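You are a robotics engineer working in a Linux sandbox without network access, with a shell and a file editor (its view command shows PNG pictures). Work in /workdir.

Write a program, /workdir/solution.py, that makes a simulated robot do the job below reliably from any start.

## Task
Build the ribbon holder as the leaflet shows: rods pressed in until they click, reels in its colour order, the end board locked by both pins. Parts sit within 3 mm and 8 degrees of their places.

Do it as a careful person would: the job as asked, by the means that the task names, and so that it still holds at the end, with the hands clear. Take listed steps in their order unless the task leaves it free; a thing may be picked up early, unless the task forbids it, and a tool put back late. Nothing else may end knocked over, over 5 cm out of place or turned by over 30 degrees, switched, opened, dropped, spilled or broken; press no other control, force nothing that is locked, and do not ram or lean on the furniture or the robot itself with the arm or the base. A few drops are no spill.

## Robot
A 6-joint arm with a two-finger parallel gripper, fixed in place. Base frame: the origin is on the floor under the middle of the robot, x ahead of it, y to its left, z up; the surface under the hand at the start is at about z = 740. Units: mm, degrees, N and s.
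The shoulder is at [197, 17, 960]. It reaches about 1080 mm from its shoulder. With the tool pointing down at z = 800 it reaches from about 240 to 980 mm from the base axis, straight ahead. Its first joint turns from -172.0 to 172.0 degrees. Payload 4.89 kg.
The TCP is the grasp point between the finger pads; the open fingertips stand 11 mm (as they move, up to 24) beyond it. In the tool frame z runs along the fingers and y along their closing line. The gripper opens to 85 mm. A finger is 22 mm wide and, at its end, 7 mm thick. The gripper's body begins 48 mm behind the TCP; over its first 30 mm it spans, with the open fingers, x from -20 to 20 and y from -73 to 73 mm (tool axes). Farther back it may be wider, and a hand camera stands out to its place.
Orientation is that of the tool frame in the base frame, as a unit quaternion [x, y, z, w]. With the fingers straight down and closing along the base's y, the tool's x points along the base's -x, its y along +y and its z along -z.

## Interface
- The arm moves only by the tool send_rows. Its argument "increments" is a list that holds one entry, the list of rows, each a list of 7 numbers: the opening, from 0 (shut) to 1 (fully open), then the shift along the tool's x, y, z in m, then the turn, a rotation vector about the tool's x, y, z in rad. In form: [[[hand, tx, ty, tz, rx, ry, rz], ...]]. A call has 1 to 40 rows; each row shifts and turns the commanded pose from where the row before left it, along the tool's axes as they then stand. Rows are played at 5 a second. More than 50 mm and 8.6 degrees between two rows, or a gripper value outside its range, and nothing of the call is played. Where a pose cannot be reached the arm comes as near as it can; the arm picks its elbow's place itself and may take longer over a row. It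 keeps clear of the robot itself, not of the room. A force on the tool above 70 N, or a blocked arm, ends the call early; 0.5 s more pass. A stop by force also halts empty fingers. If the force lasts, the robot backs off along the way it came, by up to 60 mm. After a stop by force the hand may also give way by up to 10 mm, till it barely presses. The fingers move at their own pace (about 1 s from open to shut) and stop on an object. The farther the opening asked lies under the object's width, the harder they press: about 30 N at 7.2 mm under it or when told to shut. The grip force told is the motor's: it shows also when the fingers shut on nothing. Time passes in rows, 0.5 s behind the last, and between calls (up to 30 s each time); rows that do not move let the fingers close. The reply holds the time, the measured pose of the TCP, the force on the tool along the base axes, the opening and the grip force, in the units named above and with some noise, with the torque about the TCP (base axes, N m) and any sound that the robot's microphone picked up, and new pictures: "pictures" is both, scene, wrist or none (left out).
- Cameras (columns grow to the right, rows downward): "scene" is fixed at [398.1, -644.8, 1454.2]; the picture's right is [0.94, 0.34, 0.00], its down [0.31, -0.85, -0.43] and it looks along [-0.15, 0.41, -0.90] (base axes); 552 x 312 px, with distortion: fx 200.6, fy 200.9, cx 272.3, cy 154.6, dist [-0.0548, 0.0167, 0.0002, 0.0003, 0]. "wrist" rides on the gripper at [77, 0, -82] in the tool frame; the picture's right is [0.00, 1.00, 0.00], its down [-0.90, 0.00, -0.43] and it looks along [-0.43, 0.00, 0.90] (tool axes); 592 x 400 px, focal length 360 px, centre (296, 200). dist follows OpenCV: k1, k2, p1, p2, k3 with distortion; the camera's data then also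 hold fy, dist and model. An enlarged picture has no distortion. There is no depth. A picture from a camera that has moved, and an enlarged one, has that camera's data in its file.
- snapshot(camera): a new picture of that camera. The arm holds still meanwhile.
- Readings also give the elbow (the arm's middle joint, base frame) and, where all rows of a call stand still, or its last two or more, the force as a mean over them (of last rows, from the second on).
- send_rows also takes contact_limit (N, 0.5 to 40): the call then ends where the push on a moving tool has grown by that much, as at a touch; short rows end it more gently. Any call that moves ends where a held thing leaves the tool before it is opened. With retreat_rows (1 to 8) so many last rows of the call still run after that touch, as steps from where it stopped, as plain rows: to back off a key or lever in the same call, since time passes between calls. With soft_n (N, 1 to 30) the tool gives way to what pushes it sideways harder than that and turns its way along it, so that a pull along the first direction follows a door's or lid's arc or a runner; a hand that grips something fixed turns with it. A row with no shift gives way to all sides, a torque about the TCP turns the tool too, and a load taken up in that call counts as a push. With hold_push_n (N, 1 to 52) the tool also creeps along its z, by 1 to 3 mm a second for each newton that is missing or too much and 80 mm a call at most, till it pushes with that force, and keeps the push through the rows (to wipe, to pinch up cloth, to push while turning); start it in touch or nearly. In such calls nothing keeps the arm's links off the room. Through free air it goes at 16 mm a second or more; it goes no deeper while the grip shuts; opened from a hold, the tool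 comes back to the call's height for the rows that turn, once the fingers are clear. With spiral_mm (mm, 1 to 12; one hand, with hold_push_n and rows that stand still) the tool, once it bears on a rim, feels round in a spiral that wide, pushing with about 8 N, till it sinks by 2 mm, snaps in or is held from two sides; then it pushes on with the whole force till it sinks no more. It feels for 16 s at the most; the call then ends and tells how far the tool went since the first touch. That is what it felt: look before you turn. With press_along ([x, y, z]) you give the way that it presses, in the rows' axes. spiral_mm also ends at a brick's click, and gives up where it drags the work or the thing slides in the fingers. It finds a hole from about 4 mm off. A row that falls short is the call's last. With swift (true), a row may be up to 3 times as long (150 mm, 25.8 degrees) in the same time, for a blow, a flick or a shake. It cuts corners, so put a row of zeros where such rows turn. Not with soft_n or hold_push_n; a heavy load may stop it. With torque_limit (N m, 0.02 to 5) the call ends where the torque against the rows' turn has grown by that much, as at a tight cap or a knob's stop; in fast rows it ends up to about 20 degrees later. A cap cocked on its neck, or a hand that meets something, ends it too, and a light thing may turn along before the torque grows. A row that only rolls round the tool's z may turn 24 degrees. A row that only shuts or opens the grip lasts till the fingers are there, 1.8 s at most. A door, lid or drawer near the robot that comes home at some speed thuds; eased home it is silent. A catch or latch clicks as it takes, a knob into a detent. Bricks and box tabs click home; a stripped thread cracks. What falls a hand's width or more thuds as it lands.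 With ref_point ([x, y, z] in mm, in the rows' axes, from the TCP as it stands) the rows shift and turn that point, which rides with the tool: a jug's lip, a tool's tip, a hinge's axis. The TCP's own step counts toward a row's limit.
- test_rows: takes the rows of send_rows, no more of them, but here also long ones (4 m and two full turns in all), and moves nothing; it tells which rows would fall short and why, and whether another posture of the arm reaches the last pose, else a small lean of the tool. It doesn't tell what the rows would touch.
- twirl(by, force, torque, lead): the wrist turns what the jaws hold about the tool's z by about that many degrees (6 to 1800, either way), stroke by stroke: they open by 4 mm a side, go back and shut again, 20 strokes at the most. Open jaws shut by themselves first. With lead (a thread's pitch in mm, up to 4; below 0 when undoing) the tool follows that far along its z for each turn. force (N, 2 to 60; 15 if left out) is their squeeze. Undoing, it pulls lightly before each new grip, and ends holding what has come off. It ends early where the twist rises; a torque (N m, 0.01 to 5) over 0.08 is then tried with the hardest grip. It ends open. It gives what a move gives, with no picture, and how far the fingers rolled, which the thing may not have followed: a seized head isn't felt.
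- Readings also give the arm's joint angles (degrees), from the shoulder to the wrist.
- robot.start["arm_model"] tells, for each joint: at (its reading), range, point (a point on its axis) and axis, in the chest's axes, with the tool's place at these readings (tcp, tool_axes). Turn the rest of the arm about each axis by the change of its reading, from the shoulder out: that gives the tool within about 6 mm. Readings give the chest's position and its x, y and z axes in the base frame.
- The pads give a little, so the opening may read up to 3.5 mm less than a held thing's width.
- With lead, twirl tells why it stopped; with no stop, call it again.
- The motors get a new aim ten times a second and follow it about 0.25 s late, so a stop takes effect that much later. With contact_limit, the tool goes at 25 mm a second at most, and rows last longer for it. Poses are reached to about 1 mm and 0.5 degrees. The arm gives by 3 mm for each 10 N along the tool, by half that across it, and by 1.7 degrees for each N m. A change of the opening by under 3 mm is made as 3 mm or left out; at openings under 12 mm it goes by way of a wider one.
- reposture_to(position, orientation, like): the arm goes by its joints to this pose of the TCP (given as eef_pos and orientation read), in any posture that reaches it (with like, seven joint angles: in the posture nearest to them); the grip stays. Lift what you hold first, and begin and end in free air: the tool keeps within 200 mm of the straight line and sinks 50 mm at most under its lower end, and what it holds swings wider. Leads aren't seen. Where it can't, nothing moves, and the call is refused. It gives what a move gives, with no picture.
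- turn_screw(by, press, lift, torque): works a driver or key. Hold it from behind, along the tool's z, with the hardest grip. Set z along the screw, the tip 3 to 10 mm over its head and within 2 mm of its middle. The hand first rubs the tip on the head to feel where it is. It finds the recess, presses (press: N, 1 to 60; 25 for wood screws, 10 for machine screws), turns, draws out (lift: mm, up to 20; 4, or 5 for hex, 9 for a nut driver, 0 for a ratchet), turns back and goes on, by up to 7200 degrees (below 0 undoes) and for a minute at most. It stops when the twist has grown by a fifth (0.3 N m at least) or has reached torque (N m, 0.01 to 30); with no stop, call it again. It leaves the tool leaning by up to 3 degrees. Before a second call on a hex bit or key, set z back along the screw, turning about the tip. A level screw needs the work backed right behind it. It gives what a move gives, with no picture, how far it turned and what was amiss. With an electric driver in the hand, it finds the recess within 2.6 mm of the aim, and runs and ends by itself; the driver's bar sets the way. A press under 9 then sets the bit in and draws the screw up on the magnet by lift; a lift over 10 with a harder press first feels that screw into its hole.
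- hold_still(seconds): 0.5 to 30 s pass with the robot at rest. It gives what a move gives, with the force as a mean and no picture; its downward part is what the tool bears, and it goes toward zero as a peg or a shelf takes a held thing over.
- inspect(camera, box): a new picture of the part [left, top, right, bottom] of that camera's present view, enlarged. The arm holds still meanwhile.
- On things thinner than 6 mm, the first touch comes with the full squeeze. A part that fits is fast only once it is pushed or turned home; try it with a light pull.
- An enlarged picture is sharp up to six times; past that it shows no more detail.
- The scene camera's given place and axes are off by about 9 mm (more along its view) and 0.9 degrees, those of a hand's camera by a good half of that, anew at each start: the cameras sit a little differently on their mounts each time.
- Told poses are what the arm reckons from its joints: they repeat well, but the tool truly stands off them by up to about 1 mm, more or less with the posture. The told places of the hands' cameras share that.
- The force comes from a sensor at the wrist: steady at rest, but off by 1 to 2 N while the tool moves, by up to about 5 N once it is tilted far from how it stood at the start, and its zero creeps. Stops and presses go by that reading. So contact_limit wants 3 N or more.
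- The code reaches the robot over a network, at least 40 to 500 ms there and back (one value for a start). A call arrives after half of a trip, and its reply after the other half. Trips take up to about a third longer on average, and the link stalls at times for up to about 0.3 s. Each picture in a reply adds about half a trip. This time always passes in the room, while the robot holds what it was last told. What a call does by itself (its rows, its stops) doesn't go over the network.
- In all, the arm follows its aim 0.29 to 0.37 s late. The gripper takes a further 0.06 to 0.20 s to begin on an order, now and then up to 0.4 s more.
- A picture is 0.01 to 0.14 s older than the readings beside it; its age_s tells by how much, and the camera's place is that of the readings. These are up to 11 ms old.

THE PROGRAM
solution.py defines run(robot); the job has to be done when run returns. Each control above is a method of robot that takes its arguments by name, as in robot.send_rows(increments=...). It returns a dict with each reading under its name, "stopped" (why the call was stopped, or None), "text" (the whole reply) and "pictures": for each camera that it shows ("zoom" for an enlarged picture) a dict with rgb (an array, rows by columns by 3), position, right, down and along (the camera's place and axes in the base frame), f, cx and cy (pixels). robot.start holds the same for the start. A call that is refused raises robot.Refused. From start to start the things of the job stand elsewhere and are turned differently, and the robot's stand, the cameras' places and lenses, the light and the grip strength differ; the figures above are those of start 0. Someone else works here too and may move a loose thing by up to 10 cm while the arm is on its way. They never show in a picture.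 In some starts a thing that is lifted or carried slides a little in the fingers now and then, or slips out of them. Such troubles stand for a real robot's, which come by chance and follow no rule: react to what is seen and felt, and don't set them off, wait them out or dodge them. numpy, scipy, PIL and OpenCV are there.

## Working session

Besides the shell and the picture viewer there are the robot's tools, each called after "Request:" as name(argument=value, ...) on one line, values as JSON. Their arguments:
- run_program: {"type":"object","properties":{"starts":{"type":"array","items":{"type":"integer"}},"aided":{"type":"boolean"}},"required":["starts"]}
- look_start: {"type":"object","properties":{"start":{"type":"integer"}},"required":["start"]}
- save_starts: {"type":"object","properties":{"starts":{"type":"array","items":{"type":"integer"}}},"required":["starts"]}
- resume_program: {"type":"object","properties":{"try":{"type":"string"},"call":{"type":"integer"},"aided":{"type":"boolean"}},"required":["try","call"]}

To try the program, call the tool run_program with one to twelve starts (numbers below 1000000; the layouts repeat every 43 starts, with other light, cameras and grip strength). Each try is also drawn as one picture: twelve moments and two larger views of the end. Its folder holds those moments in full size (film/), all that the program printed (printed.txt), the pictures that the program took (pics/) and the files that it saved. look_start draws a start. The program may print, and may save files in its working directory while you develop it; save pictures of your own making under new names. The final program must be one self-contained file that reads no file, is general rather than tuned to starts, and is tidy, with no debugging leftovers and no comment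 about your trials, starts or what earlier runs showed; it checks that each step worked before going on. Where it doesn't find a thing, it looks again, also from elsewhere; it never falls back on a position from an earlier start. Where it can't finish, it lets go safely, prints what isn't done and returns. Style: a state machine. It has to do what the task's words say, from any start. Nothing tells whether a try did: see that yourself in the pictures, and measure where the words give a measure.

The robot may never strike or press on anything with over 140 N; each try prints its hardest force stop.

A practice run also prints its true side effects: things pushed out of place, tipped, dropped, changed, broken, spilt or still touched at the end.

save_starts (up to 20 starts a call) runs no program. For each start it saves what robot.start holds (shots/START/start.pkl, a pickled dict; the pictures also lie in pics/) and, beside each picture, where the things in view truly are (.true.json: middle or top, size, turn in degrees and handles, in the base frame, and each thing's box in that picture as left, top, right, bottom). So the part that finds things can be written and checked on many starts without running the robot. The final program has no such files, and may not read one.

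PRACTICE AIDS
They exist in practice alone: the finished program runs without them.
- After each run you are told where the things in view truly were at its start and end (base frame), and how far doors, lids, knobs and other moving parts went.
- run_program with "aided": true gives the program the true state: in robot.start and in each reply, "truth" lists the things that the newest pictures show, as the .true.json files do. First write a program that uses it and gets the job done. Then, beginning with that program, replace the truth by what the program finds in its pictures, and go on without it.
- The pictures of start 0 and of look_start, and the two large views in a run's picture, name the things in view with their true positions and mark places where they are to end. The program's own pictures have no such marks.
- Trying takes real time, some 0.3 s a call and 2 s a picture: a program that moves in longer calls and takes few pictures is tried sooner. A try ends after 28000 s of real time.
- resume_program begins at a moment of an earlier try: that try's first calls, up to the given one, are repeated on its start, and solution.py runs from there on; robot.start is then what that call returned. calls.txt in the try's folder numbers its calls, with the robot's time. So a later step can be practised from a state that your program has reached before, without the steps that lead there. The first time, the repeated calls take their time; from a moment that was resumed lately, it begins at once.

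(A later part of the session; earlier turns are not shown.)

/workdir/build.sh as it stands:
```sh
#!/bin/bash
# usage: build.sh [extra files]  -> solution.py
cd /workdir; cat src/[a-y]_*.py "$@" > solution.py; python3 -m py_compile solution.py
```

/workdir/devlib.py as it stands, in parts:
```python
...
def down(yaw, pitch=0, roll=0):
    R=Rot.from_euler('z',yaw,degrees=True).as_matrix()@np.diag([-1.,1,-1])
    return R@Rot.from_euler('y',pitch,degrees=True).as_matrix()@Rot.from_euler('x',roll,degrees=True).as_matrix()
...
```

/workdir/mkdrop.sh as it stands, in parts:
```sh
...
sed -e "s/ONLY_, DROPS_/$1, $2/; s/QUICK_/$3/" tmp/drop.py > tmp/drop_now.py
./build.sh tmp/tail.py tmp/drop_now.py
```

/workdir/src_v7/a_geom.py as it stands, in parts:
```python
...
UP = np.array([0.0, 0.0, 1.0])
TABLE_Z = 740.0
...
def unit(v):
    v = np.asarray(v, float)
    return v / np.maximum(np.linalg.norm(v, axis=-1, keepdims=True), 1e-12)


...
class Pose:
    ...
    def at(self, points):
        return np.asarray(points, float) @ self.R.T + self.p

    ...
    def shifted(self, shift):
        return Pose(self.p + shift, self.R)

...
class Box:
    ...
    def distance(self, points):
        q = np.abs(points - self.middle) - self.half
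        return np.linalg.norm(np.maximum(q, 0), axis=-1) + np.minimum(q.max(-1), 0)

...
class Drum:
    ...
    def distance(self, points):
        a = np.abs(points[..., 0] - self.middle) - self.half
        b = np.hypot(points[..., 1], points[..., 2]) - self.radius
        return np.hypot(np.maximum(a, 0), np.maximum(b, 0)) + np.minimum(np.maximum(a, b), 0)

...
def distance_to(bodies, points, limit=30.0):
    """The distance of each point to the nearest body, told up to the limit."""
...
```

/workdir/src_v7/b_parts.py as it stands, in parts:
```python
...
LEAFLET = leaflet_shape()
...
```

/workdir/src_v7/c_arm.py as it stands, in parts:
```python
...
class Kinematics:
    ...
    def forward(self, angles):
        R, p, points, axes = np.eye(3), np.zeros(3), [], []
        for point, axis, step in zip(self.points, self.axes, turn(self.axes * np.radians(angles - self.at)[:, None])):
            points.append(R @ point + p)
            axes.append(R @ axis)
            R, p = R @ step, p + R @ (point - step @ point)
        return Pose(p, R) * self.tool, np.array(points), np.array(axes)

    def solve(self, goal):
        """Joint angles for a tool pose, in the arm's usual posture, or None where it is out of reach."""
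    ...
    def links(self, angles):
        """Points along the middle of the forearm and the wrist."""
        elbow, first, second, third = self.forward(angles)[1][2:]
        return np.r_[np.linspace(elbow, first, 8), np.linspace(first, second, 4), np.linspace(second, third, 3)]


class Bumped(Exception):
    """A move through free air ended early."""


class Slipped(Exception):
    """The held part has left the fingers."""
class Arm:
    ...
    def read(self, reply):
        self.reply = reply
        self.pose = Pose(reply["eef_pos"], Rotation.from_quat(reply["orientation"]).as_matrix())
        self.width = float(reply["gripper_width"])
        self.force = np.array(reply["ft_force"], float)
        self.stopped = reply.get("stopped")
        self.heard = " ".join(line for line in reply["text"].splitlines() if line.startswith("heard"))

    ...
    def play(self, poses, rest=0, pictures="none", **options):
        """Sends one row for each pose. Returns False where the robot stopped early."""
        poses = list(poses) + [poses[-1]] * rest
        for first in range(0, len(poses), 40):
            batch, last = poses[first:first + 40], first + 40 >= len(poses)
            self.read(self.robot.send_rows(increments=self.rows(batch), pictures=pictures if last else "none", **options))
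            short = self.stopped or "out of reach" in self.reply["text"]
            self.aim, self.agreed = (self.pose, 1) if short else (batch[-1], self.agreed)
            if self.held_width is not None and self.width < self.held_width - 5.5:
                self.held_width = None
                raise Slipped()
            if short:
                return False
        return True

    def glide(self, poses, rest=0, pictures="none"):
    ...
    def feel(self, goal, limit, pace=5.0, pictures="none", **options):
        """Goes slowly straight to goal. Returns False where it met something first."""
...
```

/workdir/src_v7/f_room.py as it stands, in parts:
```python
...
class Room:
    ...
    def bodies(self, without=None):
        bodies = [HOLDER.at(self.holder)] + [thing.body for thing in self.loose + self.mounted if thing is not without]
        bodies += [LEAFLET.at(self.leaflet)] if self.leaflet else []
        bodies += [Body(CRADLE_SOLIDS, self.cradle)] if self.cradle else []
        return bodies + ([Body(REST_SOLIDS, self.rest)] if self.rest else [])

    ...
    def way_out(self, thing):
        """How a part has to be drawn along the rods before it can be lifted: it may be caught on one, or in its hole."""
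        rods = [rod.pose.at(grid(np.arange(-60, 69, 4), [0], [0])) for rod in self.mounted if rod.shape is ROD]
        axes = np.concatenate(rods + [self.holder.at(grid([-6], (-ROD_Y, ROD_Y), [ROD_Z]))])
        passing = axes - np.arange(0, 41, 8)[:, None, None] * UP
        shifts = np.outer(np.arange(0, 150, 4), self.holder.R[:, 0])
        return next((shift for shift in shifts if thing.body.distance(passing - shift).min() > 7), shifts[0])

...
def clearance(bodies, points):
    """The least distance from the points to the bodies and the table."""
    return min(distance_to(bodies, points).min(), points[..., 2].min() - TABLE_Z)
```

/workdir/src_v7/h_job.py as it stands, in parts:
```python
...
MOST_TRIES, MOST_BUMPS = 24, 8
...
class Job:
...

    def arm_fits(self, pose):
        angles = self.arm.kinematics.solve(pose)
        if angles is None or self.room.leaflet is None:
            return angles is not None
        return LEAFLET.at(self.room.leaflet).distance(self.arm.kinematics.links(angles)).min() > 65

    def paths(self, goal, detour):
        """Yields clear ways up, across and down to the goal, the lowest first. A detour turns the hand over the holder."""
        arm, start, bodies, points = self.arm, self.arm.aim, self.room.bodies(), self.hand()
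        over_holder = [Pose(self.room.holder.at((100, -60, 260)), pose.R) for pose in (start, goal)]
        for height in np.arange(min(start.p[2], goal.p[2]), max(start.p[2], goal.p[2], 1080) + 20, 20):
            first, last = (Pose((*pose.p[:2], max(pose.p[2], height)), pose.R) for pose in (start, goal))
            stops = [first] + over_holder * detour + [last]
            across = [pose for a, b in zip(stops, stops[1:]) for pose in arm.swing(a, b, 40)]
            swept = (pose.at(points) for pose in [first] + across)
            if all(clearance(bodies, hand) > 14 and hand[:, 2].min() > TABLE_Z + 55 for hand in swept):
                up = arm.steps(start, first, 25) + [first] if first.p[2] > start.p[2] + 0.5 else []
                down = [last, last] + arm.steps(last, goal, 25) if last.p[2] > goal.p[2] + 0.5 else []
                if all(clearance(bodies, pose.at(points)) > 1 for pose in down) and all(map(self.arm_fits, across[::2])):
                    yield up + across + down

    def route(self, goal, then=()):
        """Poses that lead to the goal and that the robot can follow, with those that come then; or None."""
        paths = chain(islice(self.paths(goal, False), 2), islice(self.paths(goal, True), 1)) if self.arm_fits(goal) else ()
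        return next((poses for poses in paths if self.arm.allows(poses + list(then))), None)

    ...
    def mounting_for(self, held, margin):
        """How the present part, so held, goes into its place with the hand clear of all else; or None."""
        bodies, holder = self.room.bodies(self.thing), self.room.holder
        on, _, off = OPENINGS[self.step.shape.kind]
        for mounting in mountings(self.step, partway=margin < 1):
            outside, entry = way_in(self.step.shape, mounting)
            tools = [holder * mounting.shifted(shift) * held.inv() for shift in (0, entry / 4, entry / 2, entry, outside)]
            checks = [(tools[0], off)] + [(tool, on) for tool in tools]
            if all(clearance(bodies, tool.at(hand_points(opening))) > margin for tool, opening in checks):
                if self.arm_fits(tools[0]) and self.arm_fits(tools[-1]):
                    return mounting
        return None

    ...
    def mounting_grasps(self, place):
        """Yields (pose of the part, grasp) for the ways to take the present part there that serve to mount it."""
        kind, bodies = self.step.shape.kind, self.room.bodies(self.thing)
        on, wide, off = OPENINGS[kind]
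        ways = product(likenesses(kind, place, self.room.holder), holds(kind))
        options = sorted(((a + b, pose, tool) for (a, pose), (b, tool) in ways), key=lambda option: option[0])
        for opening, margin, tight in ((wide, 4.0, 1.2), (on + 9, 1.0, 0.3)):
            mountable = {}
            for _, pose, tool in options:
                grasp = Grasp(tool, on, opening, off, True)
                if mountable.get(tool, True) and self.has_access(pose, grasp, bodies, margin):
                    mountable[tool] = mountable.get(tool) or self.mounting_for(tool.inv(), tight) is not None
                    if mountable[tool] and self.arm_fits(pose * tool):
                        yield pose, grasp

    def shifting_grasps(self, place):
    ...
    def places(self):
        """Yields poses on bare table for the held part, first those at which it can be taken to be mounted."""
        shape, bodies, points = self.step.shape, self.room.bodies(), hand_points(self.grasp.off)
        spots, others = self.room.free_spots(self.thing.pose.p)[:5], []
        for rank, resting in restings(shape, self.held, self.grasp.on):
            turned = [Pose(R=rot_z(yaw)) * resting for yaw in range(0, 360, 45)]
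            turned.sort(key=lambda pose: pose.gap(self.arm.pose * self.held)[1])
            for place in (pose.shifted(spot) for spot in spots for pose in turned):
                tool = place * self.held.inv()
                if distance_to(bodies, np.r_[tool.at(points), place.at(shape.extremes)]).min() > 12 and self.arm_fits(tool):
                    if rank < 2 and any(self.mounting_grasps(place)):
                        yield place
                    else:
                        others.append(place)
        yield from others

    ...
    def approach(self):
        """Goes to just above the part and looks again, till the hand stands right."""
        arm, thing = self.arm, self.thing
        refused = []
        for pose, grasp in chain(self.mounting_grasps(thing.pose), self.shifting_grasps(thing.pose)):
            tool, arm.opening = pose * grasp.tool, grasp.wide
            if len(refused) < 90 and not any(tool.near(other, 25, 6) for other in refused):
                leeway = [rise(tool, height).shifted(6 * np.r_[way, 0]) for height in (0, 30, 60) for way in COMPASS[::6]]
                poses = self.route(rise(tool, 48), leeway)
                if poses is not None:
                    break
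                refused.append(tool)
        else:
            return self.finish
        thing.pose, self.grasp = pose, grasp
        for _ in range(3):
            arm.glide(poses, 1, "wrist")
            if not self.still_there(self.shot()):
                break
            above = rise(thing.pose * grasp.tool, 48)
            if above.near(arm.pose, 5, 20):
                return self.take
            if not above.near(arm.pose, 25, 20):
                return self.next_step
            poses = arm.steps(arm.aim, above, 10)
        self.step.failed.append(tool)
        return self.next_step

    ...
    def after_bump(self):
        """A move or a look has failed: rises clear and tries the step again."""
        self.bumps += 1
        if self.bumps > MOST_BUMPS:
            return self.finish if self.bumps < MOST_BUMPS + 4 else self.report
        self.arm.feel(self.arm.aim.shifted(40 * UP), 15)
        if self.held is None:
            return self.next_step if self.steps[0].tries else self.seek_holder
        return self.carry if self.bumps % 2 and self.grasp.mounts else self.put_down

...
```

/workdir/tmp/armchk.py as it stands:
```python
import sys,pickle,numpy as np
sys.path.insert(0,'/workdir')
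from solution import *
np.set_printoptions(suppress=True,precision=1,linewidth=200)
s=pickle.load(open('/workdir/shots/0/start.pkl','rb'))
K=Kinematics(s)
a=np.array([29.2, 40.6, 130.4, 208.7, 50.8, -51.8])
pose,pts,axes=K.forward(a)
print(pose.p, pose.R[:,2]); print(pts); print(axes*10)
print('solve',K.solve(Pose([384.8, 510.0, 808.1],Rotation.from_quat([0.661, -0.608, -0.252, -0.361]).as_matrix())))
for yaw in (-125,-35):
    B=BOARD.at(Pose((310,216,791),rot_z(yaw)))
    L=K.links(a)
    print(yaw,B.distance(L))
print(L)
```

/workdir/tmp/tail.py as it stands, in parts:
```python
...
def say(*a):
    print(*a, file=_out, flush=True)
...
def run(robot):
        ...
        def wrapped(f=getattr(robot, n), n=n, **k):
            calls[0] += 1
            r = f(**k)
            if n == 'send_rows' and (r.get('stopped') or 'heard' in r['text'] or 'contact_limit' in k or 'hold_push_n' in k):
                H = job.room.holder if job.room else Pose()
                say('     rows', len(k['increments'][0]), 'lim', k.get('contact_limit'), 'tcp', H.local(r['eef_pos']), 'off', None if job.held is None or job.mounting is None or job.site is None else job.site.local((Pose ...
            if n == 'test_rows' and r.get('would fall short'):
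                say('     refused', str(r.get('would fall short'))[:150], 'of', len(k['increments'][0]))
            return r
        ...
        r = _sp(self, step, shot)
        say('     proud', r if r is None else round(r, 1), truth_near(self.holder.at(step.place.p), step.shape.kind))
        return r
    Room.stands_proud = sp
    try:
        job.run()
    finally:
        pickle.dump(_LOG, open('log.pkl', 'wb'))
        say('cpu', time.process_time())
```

```bash
cd /workdir && python3 - <<'EOF'
import re
def sub(path, old, new):
    s=open(path).read(); assert s.count(old)==1,(path,old,s.count(old)); open(path,'w').write(s.replace(old,new))
sub('src/c_arm.py','''        """Points along the middle of the forearm and the wrist."""
        elbow, first, second, third = self.forward(angles)[1][2:]
        return np.r_[np.linspace(elbow, first, 8), np.linspace(first, second, 4), np.linspace(second, third, 3)]
''','''        """Points along the middle of the forearm and the wrist's joints, out to their caps. The shells lie 50 round them."""
        _, (_, _, elbow, first, second, flange), axes = self.forward(angles)
        third = second + (flange - second) @ axes[4] * axes[4]
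        joints = [np.linspace(a - 35 * unit(b - a), b, 6) for a, b in ((first, second), (second, third))]
        return np.concatenate([np.linspace(elbow, first, 12)] + joints)
''')
sub('src/c_arm.py','''    """A move through free air ended early."""
''','''    """A move through free air ended early, or the arm itself touched something."""
''')
sub('src/c_arm.py','''                raise Slipped()
            if short:
''','''                raise Slipped()
            if "leant on" in self.reply["text"] or "was blocked" in (self.stopped or ""):
                raise Bumped()
            if short:
''')
sub('src/h_job.py','''    def arm_fits(self, pose):
        angles = self.arm.kinematics.solve(pose)
        if angles is None or self.room.leaflet is None:
            return angles is not None
        return LEAFLET.at(self.room.leaflet).distance(self.arm.kinematics.links(angles)).min() > 65
''','''    def arm_fits(self, pose, bodies):
        """Whether the arm reaches the pose with its forearm and wrist well clear of the table and the bodies."""
        angles = self.arm.kinematics.solve(pose)
        if angles is None:
            return False
        links = self.arm.kinematics.links(angles)
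        return links[:, 2].min() > TABLE_Z + 95 and distance_to(bodies, links, 70.0).min() > 65
''')
sub('src/h_job.py','''                if all(clearance(bodies, pose.at(points)) > 1 for pose in down) and all(map(self.arm_fits, across[::2])):
                    yield up + across + down
''','''                if all(clearance(bodies, pose.at(points)) > 1 for pose in down):
                    if all(self.arm_fits(pose, bodies) for pose in across[::2] + down[2::2]):
                        yield up + across + down
''')
sub('src/h_job.py','''        paths = chain(islice(self.paths(goal, False), 2), islice(self.paths(goal, True), 1)) if self.arm_fits(goal) else ()
        return next(''','''        if not self.arm_fits(goal, self.room.bodies()):
            return None
        paths = chain(islice(self.paths(goal, False), 2), islice(self.paths(goal, True), 1))
        return next(''')
sub('src/h_job.py','''                if self.arm_fits(tools[0]) and self.arm_fits(tools[-1]):
''','''                if all(self.arm_fits(tool, bodies) for tool in tools):
''')
sub('src/h_job.py','''if mountable[tool] and self.arm_fits(pose * tool):''','''if mountable[tool] and self.arm_fits(pose * tool, bodies):''')
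sub('src/h_job.py','''and self.arm_fits(pose * tool):
                    yield pose, grasp
''','''and self.arm_fits(pose * tool, bodies):
                    yield pose, grasp
''')
sub('src/h_job.py','''                if distance_to(bodies, np.r_[tool.at(points), place.at(shape.extremes)]).min() > 12 and self.arm_fits(tool):
''','''                taken_up = np.r_[tool.at(points), place.at(shape.extremes)]
                if distance_to(bodies, taken_up).min() > 12 and self.arm_fits(tool, bodies):
''')
sub('src/h_job.py','''        arm, thing = self.arm, self.thing
        thing.pose, thing.shots, self.held = arm.pose * self.held, [], None
        arm.feel(arm.aim.shifted(45 * UP), 15)
''','''        arm, thing = self.arm, self.thing
        print(f"The {self.step.name} has left the fingers; looking for it.")
        thing.pose, thing.shots, self.held = arm.pose * self.held, [], None
        arm.feel(arm.aim.shifted(45 * UP), 15)
''')
sub('src/h_job.py','''        """A move or a look has failed: rises clear and tries the step again."""
        self.bumps += 1
        if self.bumps > MOST_BUMPS:
            return self.finish if self.bumps < MOST_BUMPS + 4 else self.report
        self.arm.feel(self.arm.aim.shifted(40 * UP), 15)
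        if self.held is None:
''','''        """A move or a look has failed: draws a held part off the rods, rises clear and tries the step again."""
        arm = self.arm
        self.bumps += 1
        print(f"A move or a look has failed ({arm.stopped or 'no stop'}); getting clear.")
        if self.bumps > MOST_BUMPS:
            return self.finish if self.bumps < MOST_BUMPS + 4 else self.report
        if self.held is not None:
            self.thing.pose = arm.pose * self.held
            arm.feel(arm.aim.shifted(self.room.way_out(self.thing)), 20)
        arm.feel(arm.aim.shifted(40 * UP), 15)
        if self.held is None:
''')
sub('src/h_job.py','''        arm, thing = self.arm, self.thing
        for place in self.places():
''','''        arm, thing = self.arm, self.thing
        print(f"Setting the {self.step.name} down, to take it anew.")
        for place in self.places():
''')
sub('tmp/tail.py','''            if n == 'test_rows' and''','''            for l in r['text'].splitlines():
                if 'leant' in l or ('hardest press' in l and l != now.get('hp')):
                    say('     NOTE', l)
                    if 'hardest' in l: now['hp'] = l
            if n == 'send_rows' and job.room and job.room.leaflet:
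                K = job.arm.kinematics; L = K.links(np.array(r['joint angles'], float)[K.JOINTS])
                now['lc'] = min(now.get('lc', (999,)), (round(float(distance_to(job.room.bodies(), L, 200.).min())), now['state'], job.step.name if job.step else ''))
                now['lz'] = min(now.get('lz', (999,)), (round(float(L[:, 2].min() - TABLE_Z)), now['state'], job.step.name if job.step else ''))
            if n == 'test_rows' and''')
sub('tmp/tail.py','''        say('cpu', time.process_time())''','''        say('     NOTE links', now.get('lc'), now.get('lz'))
        say('cpu', time.process_time())''')
EOF
grep -n "arm_fits" src/*.py tmp/tail.py; ./build.sh && python3 tmp/armchk.py | tail -28; cat tmp/drop.py | head -60
```

```text
src/h_job.py:46:    def arm_fits(self, pose, bodies):
src/h_job.py:67:                    if all(self.arm_fits(pose, bodies) for pose in across[::2] + down[2::2]):
src/h_job.py:72:        if not self.arm_fits(goal, self.room.bodies()):
src/h_job.py:110:                if all(self.arm_fits(tool, bodies) for tool in tools):
src/h_job.py:138:                    if mountable[tool] and self.arm_fits(pose * tool, bodies):
src/h_job.py:149:                if self.has_access(pose, grasp, bodies, margin) and self.arm_fits(pose * tool, bodies):
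src/h_job.py:162:                if distance_to(bodies, taken_up).min() > 12 and self.arm_fits(tool, bodies):
 [ 1.1  7.8 -6.1]]
solve [ 29.2  40.7 130.3 208.7  50.8 -51.7]
-125 [460.1 424.5 388.9 353.4 317.8 282.3 246.7 211.2 175.6 140.  104.5  69.   79.3  69.1  68.6  69.1  72.1  77.6  48.5  70.7  94.5 118.9 143.6 168.5]
-35 [456.7 421.7 386.8 351.9 317.2 282.6 248.1 214.  180.3 147.4 115.8  87.2 109.5  88.6  73.7  68.6  71.3  84.1  76.9  81.8  90.6 102.1 120.7 141.8]
[[ 298.   141.2 1282.8]
 [ 302.9  143.9 1247.6]
 [ 307.8  146.7 1212.4]
 [ 312.6  149.4 1177.2]
 [ 317.5  152.1 1142. ]
 [ 322.4  154.8 1106.8]
 [ 327.2  157.5 1071.6]
 [ 332.1  160.3 1036.4]
 [ 337.   163.  1001.2]
 [ 341.8  165.7  966. ]
 [ 346.7  168.4  930.8]
 [ 351.5  171.1  895.6]
 [ 368.6  140.6  895.6]
 [ 352.8  168.9  895.6]
 [ 337.   197.2  895.6]
 [ 321.2  225.4  895.6]
 [ 305.4  253.7  895.6]
 [ 289.6  282.   895.6]
 [ 265.4  268.5  874.2]
 [ 284.   278.9  890.7]
 [ 302.7  289.4  907.2]
 [ 321.3  299.8  923.7]
 [ 340.   310.2  940.2]
 [ 358.6  320.6  956.7]]

# ---- development only: drops parts on purpose
_ONLY, _DROPS = ONLY_, DROPS_
_QUICK = QUICK_
_rng = np.random.default_rng()
_count, _want = {}, {}
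_next = Job.next_step
def next_step(self):
    for s in self.steps:
        if not any(w in s.name.split() for w in _ONLY):
            s.done = True
    return _next(self)
Job.next_step = next_step
_finish = Job.finish
def finish(self):
    if self.step is not None and self.held is None and not self.step.done:
        say('   NOTE gave up', self.step.name); print('gave up', self.step.name)
        self.step.done = True
        return self.next_step
    return _finish(self)
Job.finish = finish
_go = Job.go
def go(self, goal, pictures="none"):
    name = self.step.name if self.step else ''
    if name not in _want:
        n = max([n for w, n in _DROPS.items() if w in name.split()] + [0])
        _want[name] = int(n) + (_rng.random() < n % 1)
    if self.held is None or pictures != "wrist" or _count.get(name, 0) >= _want[name]:
        return _go(self, goal, pictures)
    poses = self.route(goal)
    if poses is None:
        raise NoWay()
    _count[name] = _count.get(name, 0) + 1
    arm = self.arm
    k = int(_rng.integers(0, max(len(poses) - 2, 1)))
    if k > 30:
        arm.glide(poses[:k - 20]); poses = poses[k - 20:]; k = 20
    batch = poses[:k + 4]
    rows = arm.rows(batch)
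    for row in rows[0][k:]:
        row[0] = min(1.0, (arm.width + 25) / 85)
    arm.read(arm.robot.send_rows(increments=rows, pictures="none"))
    arm.aim, arm.held_width = arm.pose, None
    say('   NOTE DROP', name, 'row', k, 'of', len(poses), self.room.holder.local((arm.pose * self.held).p), arm.heard)
    raise Slipped()
Job.go = go
```

```bash
cd /workdir && cat tmp/drops.py | head -30; ./build.sh tmp/tail.py; python3 -c "
print([ (n, n%43) for n in [849178, 46664, 657990, 464015, 625022, 836977, 279522, 735750, 333509, 906502, 418770, 708501]])
print(sorted(n%43 for n in [925689, 871645, 920272, 226222, 882306, 25450, 748771, 93278, 88231, 54554, 272317, 345167]))"
```

```text
import sys,re,glob
for d in sorted(sum((glob.glob(f'/workdir/runs/{a}*') for a in sys.argv[1:]),[])):
    L=open(d+'/trace.txt').read().splitlines(); cur=None; out=[]
    for l in L:
        m=re.match(r'\[(\d+)s c(\d+)\] (\w+) (.*)',l)
        if 'NOTE DROP' in l:
            if cur: out.append(cur)
            cur=[l.split('DROP ')[1].split(' row')[0],[]]
        elif cur:
            if m and m[4].strip()!=cur[0]: out.append(cur); cur=None
            elif m and m[3] not in('next_step','after_slip','let_go') : cur[1].append(m[3][:4])
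            elif 'gave up' in l: cur[1].append('GAVE-UP')
            elif 'confirm False' in l: cur[1].append('cF')
            elif 'discover' in l: cur[1].append('-' if l.strip().endswith('None') else '+')
            elif 'EXC' in l and 'Slipped None' not in l: cur[1].append(l.split()[1])
    if cur: out.append(cur)
    for n,s in out: print(d.split('/')[-1],n,':',' '.join(s)[:210])
[(849178, 14), (46664, 9), (657990, 4), (464015, 2), (625022, 17), (836977, 25), (279522, 22), (735750, 20), (333509, 1), (906502, 19), (418770, 36), (708501, 33)]
[6, 11, 12, 28, 29, 30, 32, 35, 37, 38, 41, 42]
```

Request:
run_program(starts=[181,184,186,189,192,195,198,201,204,207,210,213])

```text
start 181: the program ran to its end; ended at 520 s after 260 calls; force stops 0; side effects: none; picture: runs/045_start181/film.png
truly, at the start (base frame, mm): locking pin middle [533.0, 326.0, 761.0], turned -174.0 degrees; locking pin middle [447.0, 92.0, 766.0], turned -97.0 degrees; end board middle [378.0, 16.0, 791.0], turned -97.0 degrees; red ribbon reel middle [393.0, 755.0, 776.0], turned -158.0 degrees; yellow ribbon reel middle [366.0, 623.0, 776.0], turned -158.0 degrees; green ribbon reel middle [364.0, 807.0, 776.0], turned -158.0 degrees; blue ribbon reel middle [331.0, 685.0, 776.0], turned -158.0 degrees; purple ribbon reel middle [453.0, 648.0, 776.0], turned -158.0 degrees; orange ribbon reel middle [296.0, 748.0, 776.0], turned -158.0 degrees; pink ribbon reel middle [422.0, 703.0, 776.0], turned -158.0 degrees; holder rod middle [337.0, 120.0, 771.0], turned 81.0 degrees; holder rod middle [389.0, 114.0, 771.0], turned 81.0 degrees
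truly, at the end (base frame, mm): locking pin middle [487.0, 372.0, 764.0], turned -174.0 degrees; locking pin middle [363.0, 372.0, 764.0], turned -97.0 degrees; end board middle [425.0, 387.0, 790.0], turned -90.0 degrees; red ribbon reel middle [387.0, 486.0, 791.0], turned 178.0 degrees; yellow ribbon reel middle [387.0, 461.0, 791.0], turned 0.0 degrees; green ribbon reel middle [387.0, 434.0, 791.0], turned 174.0 degrees; blue ribbon reel middle [387.0, 406.0, 791.0], turned 178.0 degrees; purple ribbon reel middle [463.0, 482.0, 791.0], turned 180.0 degrees; orange ribbon reel middle [463.0, 447.0, 791.0], turned 179.0 degrees; pink ribbon reel middle [463.0, 411.0, 791.0], turned 166.0 degrees; holder rod middle [387.0, 443.0, 792.0], turned 178.0 degrees; holder rod middle [463.0, 443.0, 792.0], turned 167.0 degrees; rod rest middle [388.0, 87.0, 755.0], turned -97.0 degrees; ribbon holder leaflet middle [705.0, 412.0, 873.0], turned -91.0 degrees; reel cradle middle [369.0, 707.0, 748.0], turned -61.0 degrees
The ribbon holder is built.

start 184: the program ran to its end; ended at 481 s after 264 calls; force stops 0; side effects: none; picture: runs/045_start184/film.png
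truly, at the start (base frame, mm): locking pin middle [415.0, 226.0, 761.0], turned -113.0 degrees; locking pin middle [462.0, 12.0, 766.0], turned -116.0 degrees; end board middle [374.0, -38.0, 791.0], turned -116.0 degrees; red ribbon reel middle [391.0, 672.0, 776.0], turned 157.0 degrees; yellow ribbon reel middle [279.0, 598.0, 776.0], turned 157.0 degrees; green ribbon reel middle [407.0, 730.0, 776.0], turned 157.0 degrees; blue ribbon reel middle [298.0, 667.0, 776.0], turned 157.0 degrees; purple ribbon reel middle [358.0, 555.0, 776.0], turned 157.0 degrees; orange ribbon reel middle [318.0, 736.0, 776.0], turned 157.0 degrees; pink ribbon reel middle [375.0, 615.0, 776.0], turned 157.0 degrees; holder rod middle [368.0, 74.0, 771.0], turned 63.0 degrees; holder rod middle [415.0, 51.0, 771.0], turned 63.0 degrees; reel cradle middle [341.0, 655.0, 748.0], turned -106.0 degrees; ribbon holder leaflet middle [677.0, 295.0, 873.0], turned -89.0 degrees
truly, at the end (base frame, mm): locking pin middle [487.0, 322.0, 764.0], turned -112.0 degrees; locking pin middle [363.0, 322.0, 764.0], turned -115.0 degrees; end board middle [424.0, 338.0, 790.0], turned 90.0 degrees; red ribbon reel middle [387.0, 436.0, 791.0], turned 0.0 degrees; yellow ribbon reel middle [387.0, 410.0, 791.0], turned 0.0 degrees; green ribbon reel middle [387.0, 383.0, 791.0], turned 1.0 degrees; blue ribbon reel middle [387.0, 358.0, 791.0], turned 1.0 degrees; purple ribbon reel middle [463.0, 431.0, 791.0], turned 5.0 degrees; orange ribbon reel middle [463.0, 396.0, 791.0], turned 176.0 degrees; pink ribbon reel middle [463.0, 362.0, 791.0], turned 179.0 degrees; holder rod middle [387.0, 393.0, 792.0], turned 19.0 degrees; holder rod middle [463.0, 393.0, 792.0], turned 5.0 degrees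; ribbon holder leaflet middle [677.0, 295.0, 873.0], turned -89.0 degrees; rod rest middle [405.0, 26.0, 755.0], turned -116.0 degrees; reel cradle middle [341.0, 655.0, 748.0], turned -106.0 degrees
The ribbon holder is built.

start 186: the program ran to its end; ended at 539 s after 294 calls; force stops 0; side effects: none; picture: runs/045_start186/film.png
truly, at the start (base frame, mm): locking pin middle [364.0, -678.0, 761.0], turned 65.0 degrees; locking pin middle [256.0, -767.0, 761.0], turned 92.0 degrees; end board middle [82.0, -592.0, 791.0], turned -138.0 degrees; red ribbon reel middle [681.0, -271.0, 776.0], turned 122.0 degrees; yellow ribbon reel middle [546.0, -267.0, 776.0], turned 122.0 degrees; green ribbon reel middle [727.0, -233.0, 776.0], turned 122.0 degrees; blue ribbon reel middle [602.0, -221.0, 776.0], turned 122.0 degrees; purple ribbon reel middle [587.0, -348.0, 776.0], turned 122.0 degrees; orange ribbon reel middle [658.0, -176.0, 776.0], turned 122.0 degrees; pink ribbon reel middle [635.0, -308.0, 776.0], turned 122.0 degrees; holder rod middle [119.0, -486.0, 771.0], turned 40.0 degrees; holder rod middle [153.0, -524.0, 771.0], turned 40.0 degrees; reel cradle middle [630.0, -256.0, 748.0], turned -141.0 degrees
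truly, at the end (base frame, mm): locking pin middle [395.0, -506.0, 764.0], turned 65.0 degrees; locking pin middle [308.0, -418.0, 764.0], turned 77.0 degrees; end board middle [362.0, -450.0, 790.0], turned -135.0 degrees; red ribbon reel middle [405.0, -354.0, 791.0], turned -29.0 degrees; yellow ribbon reel middle [386.0, -372.0, 791.0], turned -30.0 degrees; green ribbon reel middle [368.0, -391.0, 791.0], turned -33.0 degrees; blue ribbon reel middle [349.0, -410.0, 791.0], turned -29.0 degrees; purple ribbon reel middle [456.0, -411.0, 791.0], turned 122.0 degrees; orange ribbon reel middle [431.0, -436.0, 791.0], turned 135.0 degrees; pink ribbon reel middle [406.0, -461.0, 791.0], turned 134.0 degrees; holder rod middle [375.0, -384.0, 792.0], turned -23.0 degrees; holder rod middle [429.0, -438.0, 792.0], turned 112.0 degrees; rod rest middle [135.0, -543.0, 755.0], turned -138.0 degrees; ribbon holder leaflet middle [658.0, -556.0, 873.0], turned -127.0 degrees; reel cradle middle [630.0, -256.0, 748.0], turned -141.0 degrees
Setting the near pin down, to take it anew.
The ribbon holder is built.

start 189: the program ran to its end; ended at 511 s after 264 calls; force stops 0; side effects: none; picture: runs/045_start189/film.png
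truly, at the start (base frame, mm): locking pin middle [583.0, 169.0, 761.0], turned 14.0 degrees; locking pin middle [460.0, 180.0, 766.0], turned -111.0 degrees; end board middle [376.0, 122.0, 791.0], turned -111.0 degrees; red ribbon reel middle [387.0, 736.0, 776.0], turned 161.0 degrees; yellow ribbon reel middle [280.0, 654.0, 776.0], turned 161.0 degrees; green ribbon reel middle [399.0, 795.0, 776.0], turned 161.0 degrees; blue ribbon reel middle [295.0, 724.0, 776.0], turned 161.0 degrees; purple ribbon reel middle [363.0, 617.0, 776.0], turned 161.0 degrees; orange ribbon reel middle [309.0, 795.0, 776.0], turned 161.0 degrees; pink ribbon reel middle [375.0, 678.0, 776.0], turned 161.0 degrees; holder rod middle [360.0, 234.0, 771.0], turned 68.0 degrees; holder rod middle [409.0, 215.0, 771.0], turned 68.0 degrees; rod rest middle [401.0, 190.0, 755.0], turned -111.0 degrees
truly, at the end (base frame, mm): locking pin middle [487.0, 372.0, 764.0], turned 14.0 degrees; locking pin middle [363.0, 372.0, 764.0], turned -111.0 degrees; end board middle [426.0, 388.0, 790.0], turned -90.0 degrees; red ribbon reel middle [387.0, 486.0, 791.0], turned 1.0 degrees; yellow ribbon reel middle [387.0, 460.0, 791.0], turned 1.0 degrees; green ribbon reel middle [387.0, 434.0, 791.0], turned 1.0 degrees; blue ribbon reel middle [387.0, 407.0, 791.0], turned 1.0 degrees; purple ribbon reel middle [463.0, 482.0, 791.0], turned 175.0 degrees; orange ribbon reel middle [463.0, 447.0, 791.0], turned 179.0 degrees; pink ribbon reel middle [463.0, 411.0, 791.0], turned 141.0 degrees; holder rod middle [387.0, 443.0, 792.0], turned 1.0 degrees; holder rod middle [463.0, 443.0, 792.0], turned 113.0 degrees; rod rest middle [401.0, 190.0, 755.0], turned -111.0 degrees; ribbon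 holder leaflet middle [686.0, 499.0, 873.0], turned -95.0 degrees; reel cradle middle [338.0, 716.0, 748.0], turned -101.0 degrees
The ribbon holder is built.

start 192: the program ran to its end; ended at 494 s after 264 calls; force stops 0; side effects: none; picture: runs/045_start192/film.png
truly, at the start (base frame, mm): locking pin middle [534.0, 263.0, 761.0], turned 131.0 degrees; locking pin middle [408.0, 308.0, 766.0], turned -105.0 degrees; end board middle [330.0, 243.0, 791.0], turned -105.0 degrees; red ribbon reel middle [372.0, 803.0, 776.0], turned 161.0 degrees; yellow ribbon reel middle [266.0, 720.0, 776.0], turned 161.0 degrees; green ribbon reel middle [384.0, 861.0, 776.0], turned 161.0 degrees; blue ribbon reel middle [280.0, 791.0, 776.0], turned 161.0 degrees; purple ribbon reel middle [348.0, 683.0, 776.0], turned 161.0 degrees; orange ribbon reel middle [294.0, 861.0, 776.0], turned 161.0 degrees; pink ribbon reel middle [360.0, 745.0, 776.0], turned 161.0 degrees; holder rod middle [304.0, 352.0, 771.0], turned 73.0 degrees; holder rod middle [354.0, 338.0, 771.0], turned 73.0 degrees; rod rest middle [349.0, 312.0, 755.0], turned -105.0 degrees
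truly, at the end (base frame, mm): locking pin middle [363.0, 472.0, 764.0], turned 131.0 degrees; locking pin middle [487.0, 472.0, 764.0], turned -106.0 degrees; end board middle [425.0, 488.0, 790.0], turned -90.0 degrees; red ribbon reel middle [387.0, 586.0, 791.0], turned 0.0 degrees; yellow ribbon reel middle [387.0, 561.0, 791.0], turned 1.0 degrees; green ribbon reel middle [387.0, 534.0, 791.0], turned 0.0 degrees; blue ribbon reel middle [387.0, 507.0, 791.0], turned 1.0 degrees; purple ribbon reel middle [463.0, 582.0, 791.0], turned 7.0 degrees; orange ribbon reel middle [463.0, 547.0, 791.0], turned 180.0 degrees; pink ribbon reel middle [463.0, 512.0, 791.0], turned 7.0 degrees; holder rod middle [387.0, 544.0, 792.0], turned 3.0 degrees; holder rod middle [463.0, 544.0, 792.0], turned 6.0 degrees; rod rest middle [349.0, 312.0, 755.0], turned -105.0 degrees; reel cradle middle [323.0, 782.0, 748.0], turned -102.0 degrees; ribbon holder leaflet middle [729.0, 600.0, 873.0], turned -84.0 degrees
The ribbon holder is built.

start 195: the program ran to its end; ended at 514 s after 261 calls; force stops 0; side effects: none; picture: runs/045_start195/film.png
truly, at the start (base frame, mm): locking pin middle [181.0, -557.0, 766.0], turned 157.0 degrees; locking pin middle [135.0, -537.0, 766.0], turned 157.0 degrees; end board middle [81.0, -450.0, 791.0], turned 157.0 degrees; red ribbon reel middle [701.0, -562.0, 776.0], turned 80.0 degrees; yellow ribbon reel middle [603.0, -469.0, 776.0], turned 80.0 degrees; green ribbon reel middle [761.0, -565.0, 776.0], turned 80.0 degrees; blue ribbon reel middle [675.0, -473.0, 776.0], turned 80.0 degrees; purple ribbon reel middle [579.0, -556.0, 776.0], turned 80.0 degrees; orange ribbon reel middle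 [747.0, -476.0, 776.0], turned 80.0 degrees; pink ribbon reel middle [642.0, -559.0, 776.0], turned 80.0 degrees; holder rod middle [193.0, -440.0, 771.0], turned -24.0 degrees; holder rod middle [172.0, -488.0, 771.0], turned -24.0 degrees; rod rest middle [147.0, -479.0, 755.0], turned 157.0 degrees; pom-pom packet middle [-155.0, -445.0, 749.0], turned -102.0 degrees
truly, at the end (base frame, mm): locking pin middle [372.0, -587.0, 764.0], turned 157.0 degrees; locking pin middle [372.0, -463.0, 764.0], turned 157.0 degrees; end board middle [387.0, -524.0, 790.0], turned 0.0 degrees; red ribbon reel middle [486.0, -487.0, 791.0], turned 82.0 degrees; yellow ribbon reel middle [460.0, -487.0, 791.0], turned 82.0 degrees; green ribbon reel middle [434.0, -487.0, 791.0], turned -90.0 degrees; blue ribbon reel middle [408.0, -487.0, 791.0], turned 82.0 degrees; purple ribbon reel middle [481.0, -563.0, 791.0], turned 89.0 degrees; orange ribbon reel middle [447.0, -563.0, 791.0], turned 89.0 degrees; pink ribbon reel middle [412.0, -563.0, 791.0], turned 89.0 degrees; holder rod middle [443.0, -487.0, 792.0], turned 84.0 degrees; holder rod middle [443.0, -563.0, 792.0], turned 89.0 degrees; rod rest middle [148.0, -479.0, 755.0], turned 157.0 degrees; ribbon holder leaflet middle [490.0, -796.0, 873.0], turned -175.0 degrees; reel cradle middle [673.0, -517.0, 748.0], turned 177.0 degrees
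The ribbon holder is built.

start 198: the program ran to its end; ended at 521 s after 260 calls; force stops 0; side effects: none; picture: runs/045_start198/film.png
truly, at the start (base frame, mm): locking pin middle [629.0, 260.0, 761.0], turned 26.0 degrees; locking pin middle [467.0, 185.0, 766.0], turned -80.0 degrees; end board middle [424.0, 92.0, 791.0], turned -80.0 degrees; red ribbon reel middle [425.0, 808.0, 776.0], turned -165.0 degrees; yellow ribbon reel middle [384.0, 680.0, 776.0], turned -165.0 degrees; green ribbon reel middle [402.0, 863.0, 776.0], turned -165.0 degrees; blue ribbon reel middle [356.0, 746.0, 776.0], turned -165.0 degrees; purple ribbon reel middle [473.0, 696.0, 776.0], turned -165.0 degrees; orange ribbon reel middle [328.0, 812.0, 776.0], turned -165.0 degrees; pink ribbon reel middle [448.0, 754.0, 776.0], turned -165.0 degrees; holder rod middle [354.0, 180.0, 771.0], turned 98.0 degrees; holder rod middle [406.0, 189.0, 771.0], turned 98.0 degrees; ribbon holder leaflet middle [662.0, 511.0, 873.0], turned -93.0 degrees; rod rest middle [412.0, 163.0, 755.0], turned -80.0 degrees
truly, at the end (base frame, mm): locking pin middle [487.0, 422.0, 764.0], turned -19.0 degrees; locking pin middle [363.0, 422.0, 764.0], turned -80.0 degrees; end board middle [425.0, 437.0, 790.0], turned -90.0 degrees; red ribbon reel middle [387.0, 536.0, 791.0], turned 0.0 degrees; yellow ribbon reel middle [387.0, 510.0, 791.0], turned 165.0 degrees; green ribbon reel middle [387.0, 484.0, 791.0], turned 170.0 degrees; blue ribbon reel middle [387.0, 457.0, 791.0], turned 165.0 degrees; purple ribbon reel middle [463.0, 531.0, 791.0], turned 179.0 degrees; orange ribbon reel middle [463.0, 497.0, 791.0], turned 180.0 degrees; pink ribbon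 reel middle [463.0, 462.0, 791.0], turned 179.0 degrees; holder rod middle [387.0, 493.0, 792.0], turned 168.0 degrees; holder rod middle [463.0, 493.0, 792.0], turned 13.0 degrees; rod rest middle [412.0, 163.0, 755.0], turned -80.0 degrees; ribbon holder leaflet middle [662.0, 511.0, 873.0], turned -93.0 degrees; reel cradle middle [397.0, 763.0, 748.0], turned -67.0 degrees
The ribbon holder is built.

start 201: the program ran to its end; ended at 549 s after 284 calls; force stops 0; side effects: none; picture: runs/045_start201/film.png
truly, at the start (base frame, mm): locking pin middle [503.0, 311.0, 761.0], turned 130.0 degrees; locking pin middle [547.0, 197.0, 761.0], turned -168.0 degrees; end board middle [321.0, 84.0, 791.0], turned -88.0 degrees; red ribbon reel middle [457.0, 695.0, 776.0], turned 164.0 degrees; yellow ribbon reel middle [355.0, 607.0, 776.0], turned 164.0 degrees; green ribbon reel middle [466.0, 754.0, 776.0], turned 164.0 degrees; blue ribbon reel middle [366.0, 678.0, 776.0], turned 164.0 degrees; purple ribbon reel middle [439.0, 574.0, 776.0], turned 164.0 degrees; orange ribbon reel middle [376.0, 750.0, 776.0], turned 164.0 degrees; pink ribbon reel middle [448.0, 636.0, 776.0], turned 164.0 degrees; holder rod middle [262.0, 180.0, 771.0], turned 91.0 degrees; holder rod middle [314.0, 182.0, 771.0], turned 91.0 degrees; ribbon holder leaflet middle [700.0, 369.0, 873.0], turned -96.0 degrees; rod rest middle [317.0, 156.0, 755.0], turned -88.0 degrees
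truly, at the end (base frame, mm): locking pin middle [487.0, 372.0, 764.0], turned 130.0 degrees; locking pin middle [363.0, 372.0, 764.0], turned -168.0 degrees; end board middle [424.0, 387.0, 790.0], turned -90.0 degrees; red ribbon reel middle [387.0, 486.0, 791.0], turned 173.0 degrees; yellow ribbon reel middle [387.0, 460.0, 791.0], turned 174.0 degrees; green ribbon reel middle [387.0, 435.0, 791.0], turned 1.0 degrees; blue ribbon reel middle [387.0, 407.0, 791.0], turned 1.0 degrees; purple ribbon reel middle [463.0, 482.0, 791.0], turned 180.0 degrees; orange ribbon reel middle [463.0, 446.0, 791.0], turned 179.0 degrees; pink ribbon reel middle [463.0, 412.0, 791.0], turned 179.0 degrees; holder rod middle [387.0, 443.0, 792.0], turned 174.0 degrees; holder rod middle [463.0, 443.0, 792.0], turned 176.0 degrees; rod rest middle [317.0, 156.0, 755.0], turned -87.0 degrees; ribbon holder leaflet middle [700.0, 369.0, 873.0], turned -96.0 degrees; reel cradle middle [409.0, 672.0, 748.0], turned -99.0 degrees
The ribbon holder is built.

start 204: the program ran to its end; ended at 643 s after 329 calls; force stops 0; side effects: none; picture: runs/045_start204/film.png
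truly, at the start (base frame, mm): locking pin middle [285.0, -574.0, 761.0], turned 20.0 degrees; locking pin middle [104.0, -614.0, 766.0], turned -179.0 degrees; end board middle [19.0, -557.0, 791.0], turned -179.0 degrees; red ribbon reel middle [723.0, -456.0, 776.0], turned 76.0 degrees; yellow ribbon reel middle [631.0, -357.0, 776.0], turned 76.0 degrees; green ribbon reel middle [782.0, -463.0, 776.0], turned 76.0 degrees; blue ribbon reel middle [703.0, -365.0, 776.0], turned 76.0 degrees; purple ribbon reel middle [602.0, -442.0, 776.0], turned 76.0 degrees; orange ribbon reel middle [774.0, -373.0, 776.0], turned 76.0 degrees; pink ribbon reel middle [664.0, -449.0, 776.0], turned 76.0 degrees; holder rod middle [117.0, -502.0, 771.0], turned -1.0 degrees; holder rod middle [118.0, -554.0, 771.0], turned -1.0 degrees
truly, at the end (base frame, mm): locking pin middle [372.0, -587.0, 764.0], turned 1.0 degrees; locking pin middle [372.0, -463.0, 764.0], turned -180.0 degrees; end board middle [388.0, -524.0, 790.0], turned -180.0 degrees; red ribbon reel middle [486.0, -487.0, 791.0], turned -90.0 degrees; yellow ribbon reel middle [460.0, -487.0, 791.0], turned -80.0 degrees; green ribbon reel middle [433.0, -487.0, 791.0], turned -90.0 degrees; blue ribbon reel middle [407.0, -487.0, 791.0], turned -88.0 degrees; purple ribbon reel middle [482.0, -563.0, 791.0], turned 88.0 degrees; orange ribbon reel middle [449.0, -563.0, 791.0], turned -89.0 degrees; pink ribbon reel middle [412.0, -563.0, 791.0], turned 90.0 degrees; holder rod middle [443.0, -487.0, 792.0], turned -78.0 degrees; holder rod middle [443.0, -563.0, 792.0], turned -89.0 degrees; rod rest middle [91.0, -556.0, 755.0], turned -179.0 degrees; reel cradle middle [698.0, -409.0, 748.0],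 turned 173.0 degrees; ribbon holder leaflet middle [524.0, -818.0, 873.0], turned -165.0 degrees
The orange reel has left the fingers; looking for it.
Setting the near pin down, to take it anew.
The ribbon holder is built.

start 207: the program ran to its end; ended at 441 s after 260 calls; force stops 0; side effects: none; picture: runs/045_start207/film.png
truly, at the start (base frame, mm): locking pin middle [393.0, -522.0, 761.0], turned 111.0 degrees; locking pin middle [270.0, -613.0, 766.0], turned 179.0 degrees; end board middle [187.0, -554.0, 791.0], turned 179.0 degrees; red ribbon reel middle [844.0, -520.0, 776.0], turned 108.0 degrees; yellow ribbon reel middle [714.0, -485.0, 776.0], turned 108.0 degrees; green ribbon reel middle [898.0, -494.0, 776.0], turned 108.0 degrees; blue ribbon reel middle [779.0, -453.0, 776.0], turned 108.0 degrees; purple ribbon reel middle [734.0, -573.0, 776.0], turned 108.0 degrees; orange ribbon reel middle [844.0, -422.0, 776.0], turned 108.0 degrees; pink ribbon reel middle [791.0, -545.0, 776.0], turned 108.0 degrees; holder rod middle [286.0, -501.0, 771.0], turned -2.0 degrees; holder rod middle [285.0, -553.0, 771.0], turned -2.0 degrees
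truly, at the end (base frame, mm): locking pin middle [472.0, -587.0, 764.0], turned 111.0 degrees; locking pin middle [472.0, -463.0, 764.0], turned 180.0 degrees; end board middle [488.0, -525.0, 790.0], turned 0.0 degrees; red ribbon reel middle [586.0, -487.0, 791.0], turned 88.0 degrees; yellow ribbon reel middle [560.0, -487.0, 791.0], turned -90.0 degrees; green ribbon reel middle [534.0, -487.0, 791.0], turned 88.0 degrees; blue ribbon reel middle [508.0, -487.0, 791.0], turned 83.0 degrees; purple ribbon reel middle [581.0, -563.0, 791.0], turned 44.0 degrees; orange ribbon reel middle [547.0, -563.0, 791.0], turned 40.0 degrees; pink ribbon reel middle [512.0, -563.0, 791.0], turned -57.0 degrees; holder rod middle [543.0, -487.0, 792.0], turned 89.0 degrees; holder rod middle [543.0, -563.0, 792.0], turned -52.0 degrees; rod rest middle [259.0, -554.0, 755.0], turned 179.0 degrees; ribbon holder leaflet middle [446.0, -814.0, 873.0], turned 165.0 degrees; reel cradle middle [798.0, -493.0, 748.0], turned -154.0 degrees
The ribbon holder is built.

start 210: the program ran to its end; ended at 452 s after 262 calls; force stops 0; side effects: none; picture: runs/045_start210/film.png
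truly, at the start (base frame, mm): locking pin middle [496.0, 363.0, 761.0], turned -142.0 degrees; locking pin middle [628.0, 295.0, 761.0], turned -87.0 degrees; end board middle [332.0, 168.0, 791.0], turned -98.0 degrees; red ribbon reel middle [503.0, 807.0, 776.0], turned 170.0 degrees; yellow ribbon reel middle [411.0, 709.0, 776.0], turned 170.0 degrees; green ribbon reel middle [506.0, 867.0, 776.0], turned 170.0 degrees; blue ribbon reel middle [414.0, 781.0, 776.0], turned 170.0 degrees; purple ribbon reel middle [498.0, 685.0, 776.0], turned 170.0 degrees; orange ribbon reel middle [417.0, 853.0, 776.0], turned 170.0 degrees; pink ribbon reel middle [500.0, 748.0, 776.0], turned 170.0 degrees; holder rod middle [293.0, 273.0, 771.0], turned 80.0 degrees; holder rod middle [345.0, 266.0, 771.0], turned 80.0 degrees; rod rest middle [343.0, 239.0, 755.0], turned -98.0 degrees
truly, at the end (base frame, mm): locking pin middle [487.0, 472.0, 764.0], turned -142.0 degrees; locking pin middle [363.0, 472.0, 764.0], turned -87.0 degrees; end board middle [425.0, 488.0, 790.0], turned -90.0 degrees; red ribbon reel middle [387.0, 586.0, 791.0], turned 0.0 degrees; yellow ribbon reel middle [387.0, 560.0, 791.0], turned 175.0 degrees; green ribbon reel middle [387.0, 533.0, 791.0], turned 1.0 degrees; blue ribbon reel middle [387.0, 507.0, 791.0], turned 1.0 degrees; purple ribbon reel middle [463.0, 582.0, 791.0], turned 180.0 degrees; orange ribbon reel middle [463.0, 547.0, 791.0], turned 178.0 degrees; pink ribbon reel middle [463.0, 512.0, 791.0], turned 178.0 degrees; holder rod middle [387.0, 543.0, 792.0], turned 176.0 degrees; holder rod middle [463.0, 543.0, 792.0], turned 3.0 degrees; rod rest middle [343.0, 239.0, 755.0], turned -98.0 degrees; ribbon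 holder leaflet middle [709.0, 554.0, 873.0], turned -104.0 degrees; reel cradle middle [458.0, 779.0, 748.0], turned -92.0 degrees
The ribbon holder is built.

start 213: the program ran to its end; ended at 471 s after 262 calls; force stops 0; side effects: none; picture: runs/045_start213/film.png
truly, at the start (base frame, mm): locking pin middle [347.0, -578.0, 761.0], turned 1.0 degrees; locking pin middle [193.0, -546.0, 761.0], turned -5.0 degrees; end board middle [109.0, -422.0, 791.0], turned 179.0 degrees; red ribbon reel middle [741.0, -579.0, 776.0], turned 86.0 degrees; yellow ribbon reel middle [634.0, -497.0, 776.0], turned 86.0 degrees; green ribbon reel middle [801.0, -576.0, 776.0], turned 86.0 degrees; blue ribbon reel middle [706.0, -493.0, 776.0], turned 86.0 degrees; purple ribbon reel middle [619.0, -586.0, 776.0], turned 86.0 degrees; orange ribbon reel middle [778.0, -489.0, 776.0], turned 86.0 degrees; pink ribbon reel middle [682.0, -583.0, 776.0], turned 86.0 degrees; holder rod middle [208.0, -370.0, 771.0], turned -3.0 degrees; holder rod middle [208.0, -422.0, 771.0], turned -3.0 degrees; rod rest middle [181.0, -423.0, 755.0], turned 179.0 degrees; pom-pom packet middle [-105.0, -445.0, 749.0], turned -102.0 degrees
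truly, at the end (base frame, mm): locking pin middle [422.0, -587.0, 764.0], turned 1.0 degrees; locking pin middle [422.0, -463.0, 764.0], turned -4.0 degrees; end board middle [438.0, -525.0, 790.0], turned 180.0 degrees; red ribbon reel middle [536.0, -487.0, 791.0], turned 79.0 degrees; yellow ribbon reel middle [510.0, -487.0, 791.0], turned 78.0 degrees; green ribbon reel middle [483.0, -487.0, 791.0], turned -89.0 degrees; blue ribbon reel middle [457.0, -487.0, 791.0], turned 78.0 degrees; purple ribbon reel middle [531.0, -563.0, 791.0], turned 89.0 degrees; orange ribbon reel middle [497.0, -563.0, 791.0], turned -88.0 degrees; pink ribbon reel middle [461.0, -563.0, 791.0], turned 90.0 degrees; holder rod middle [493.0, -487.0, 792.0], turned 81.0 degrees; holder rod middle [493.0, -563.0, 792.0], turned -88.0 degrees; rod rest middle [181.0, -423.0, 755.0], turned 179.0 degrees; reel cradle middle [709.0, -537.0, 748.0], turned -177.0 degrees; ribbon holder leaflet middle [352.0, -806.0, 873.0], turned -175.0 degrees
The ribbon holder is built.
```

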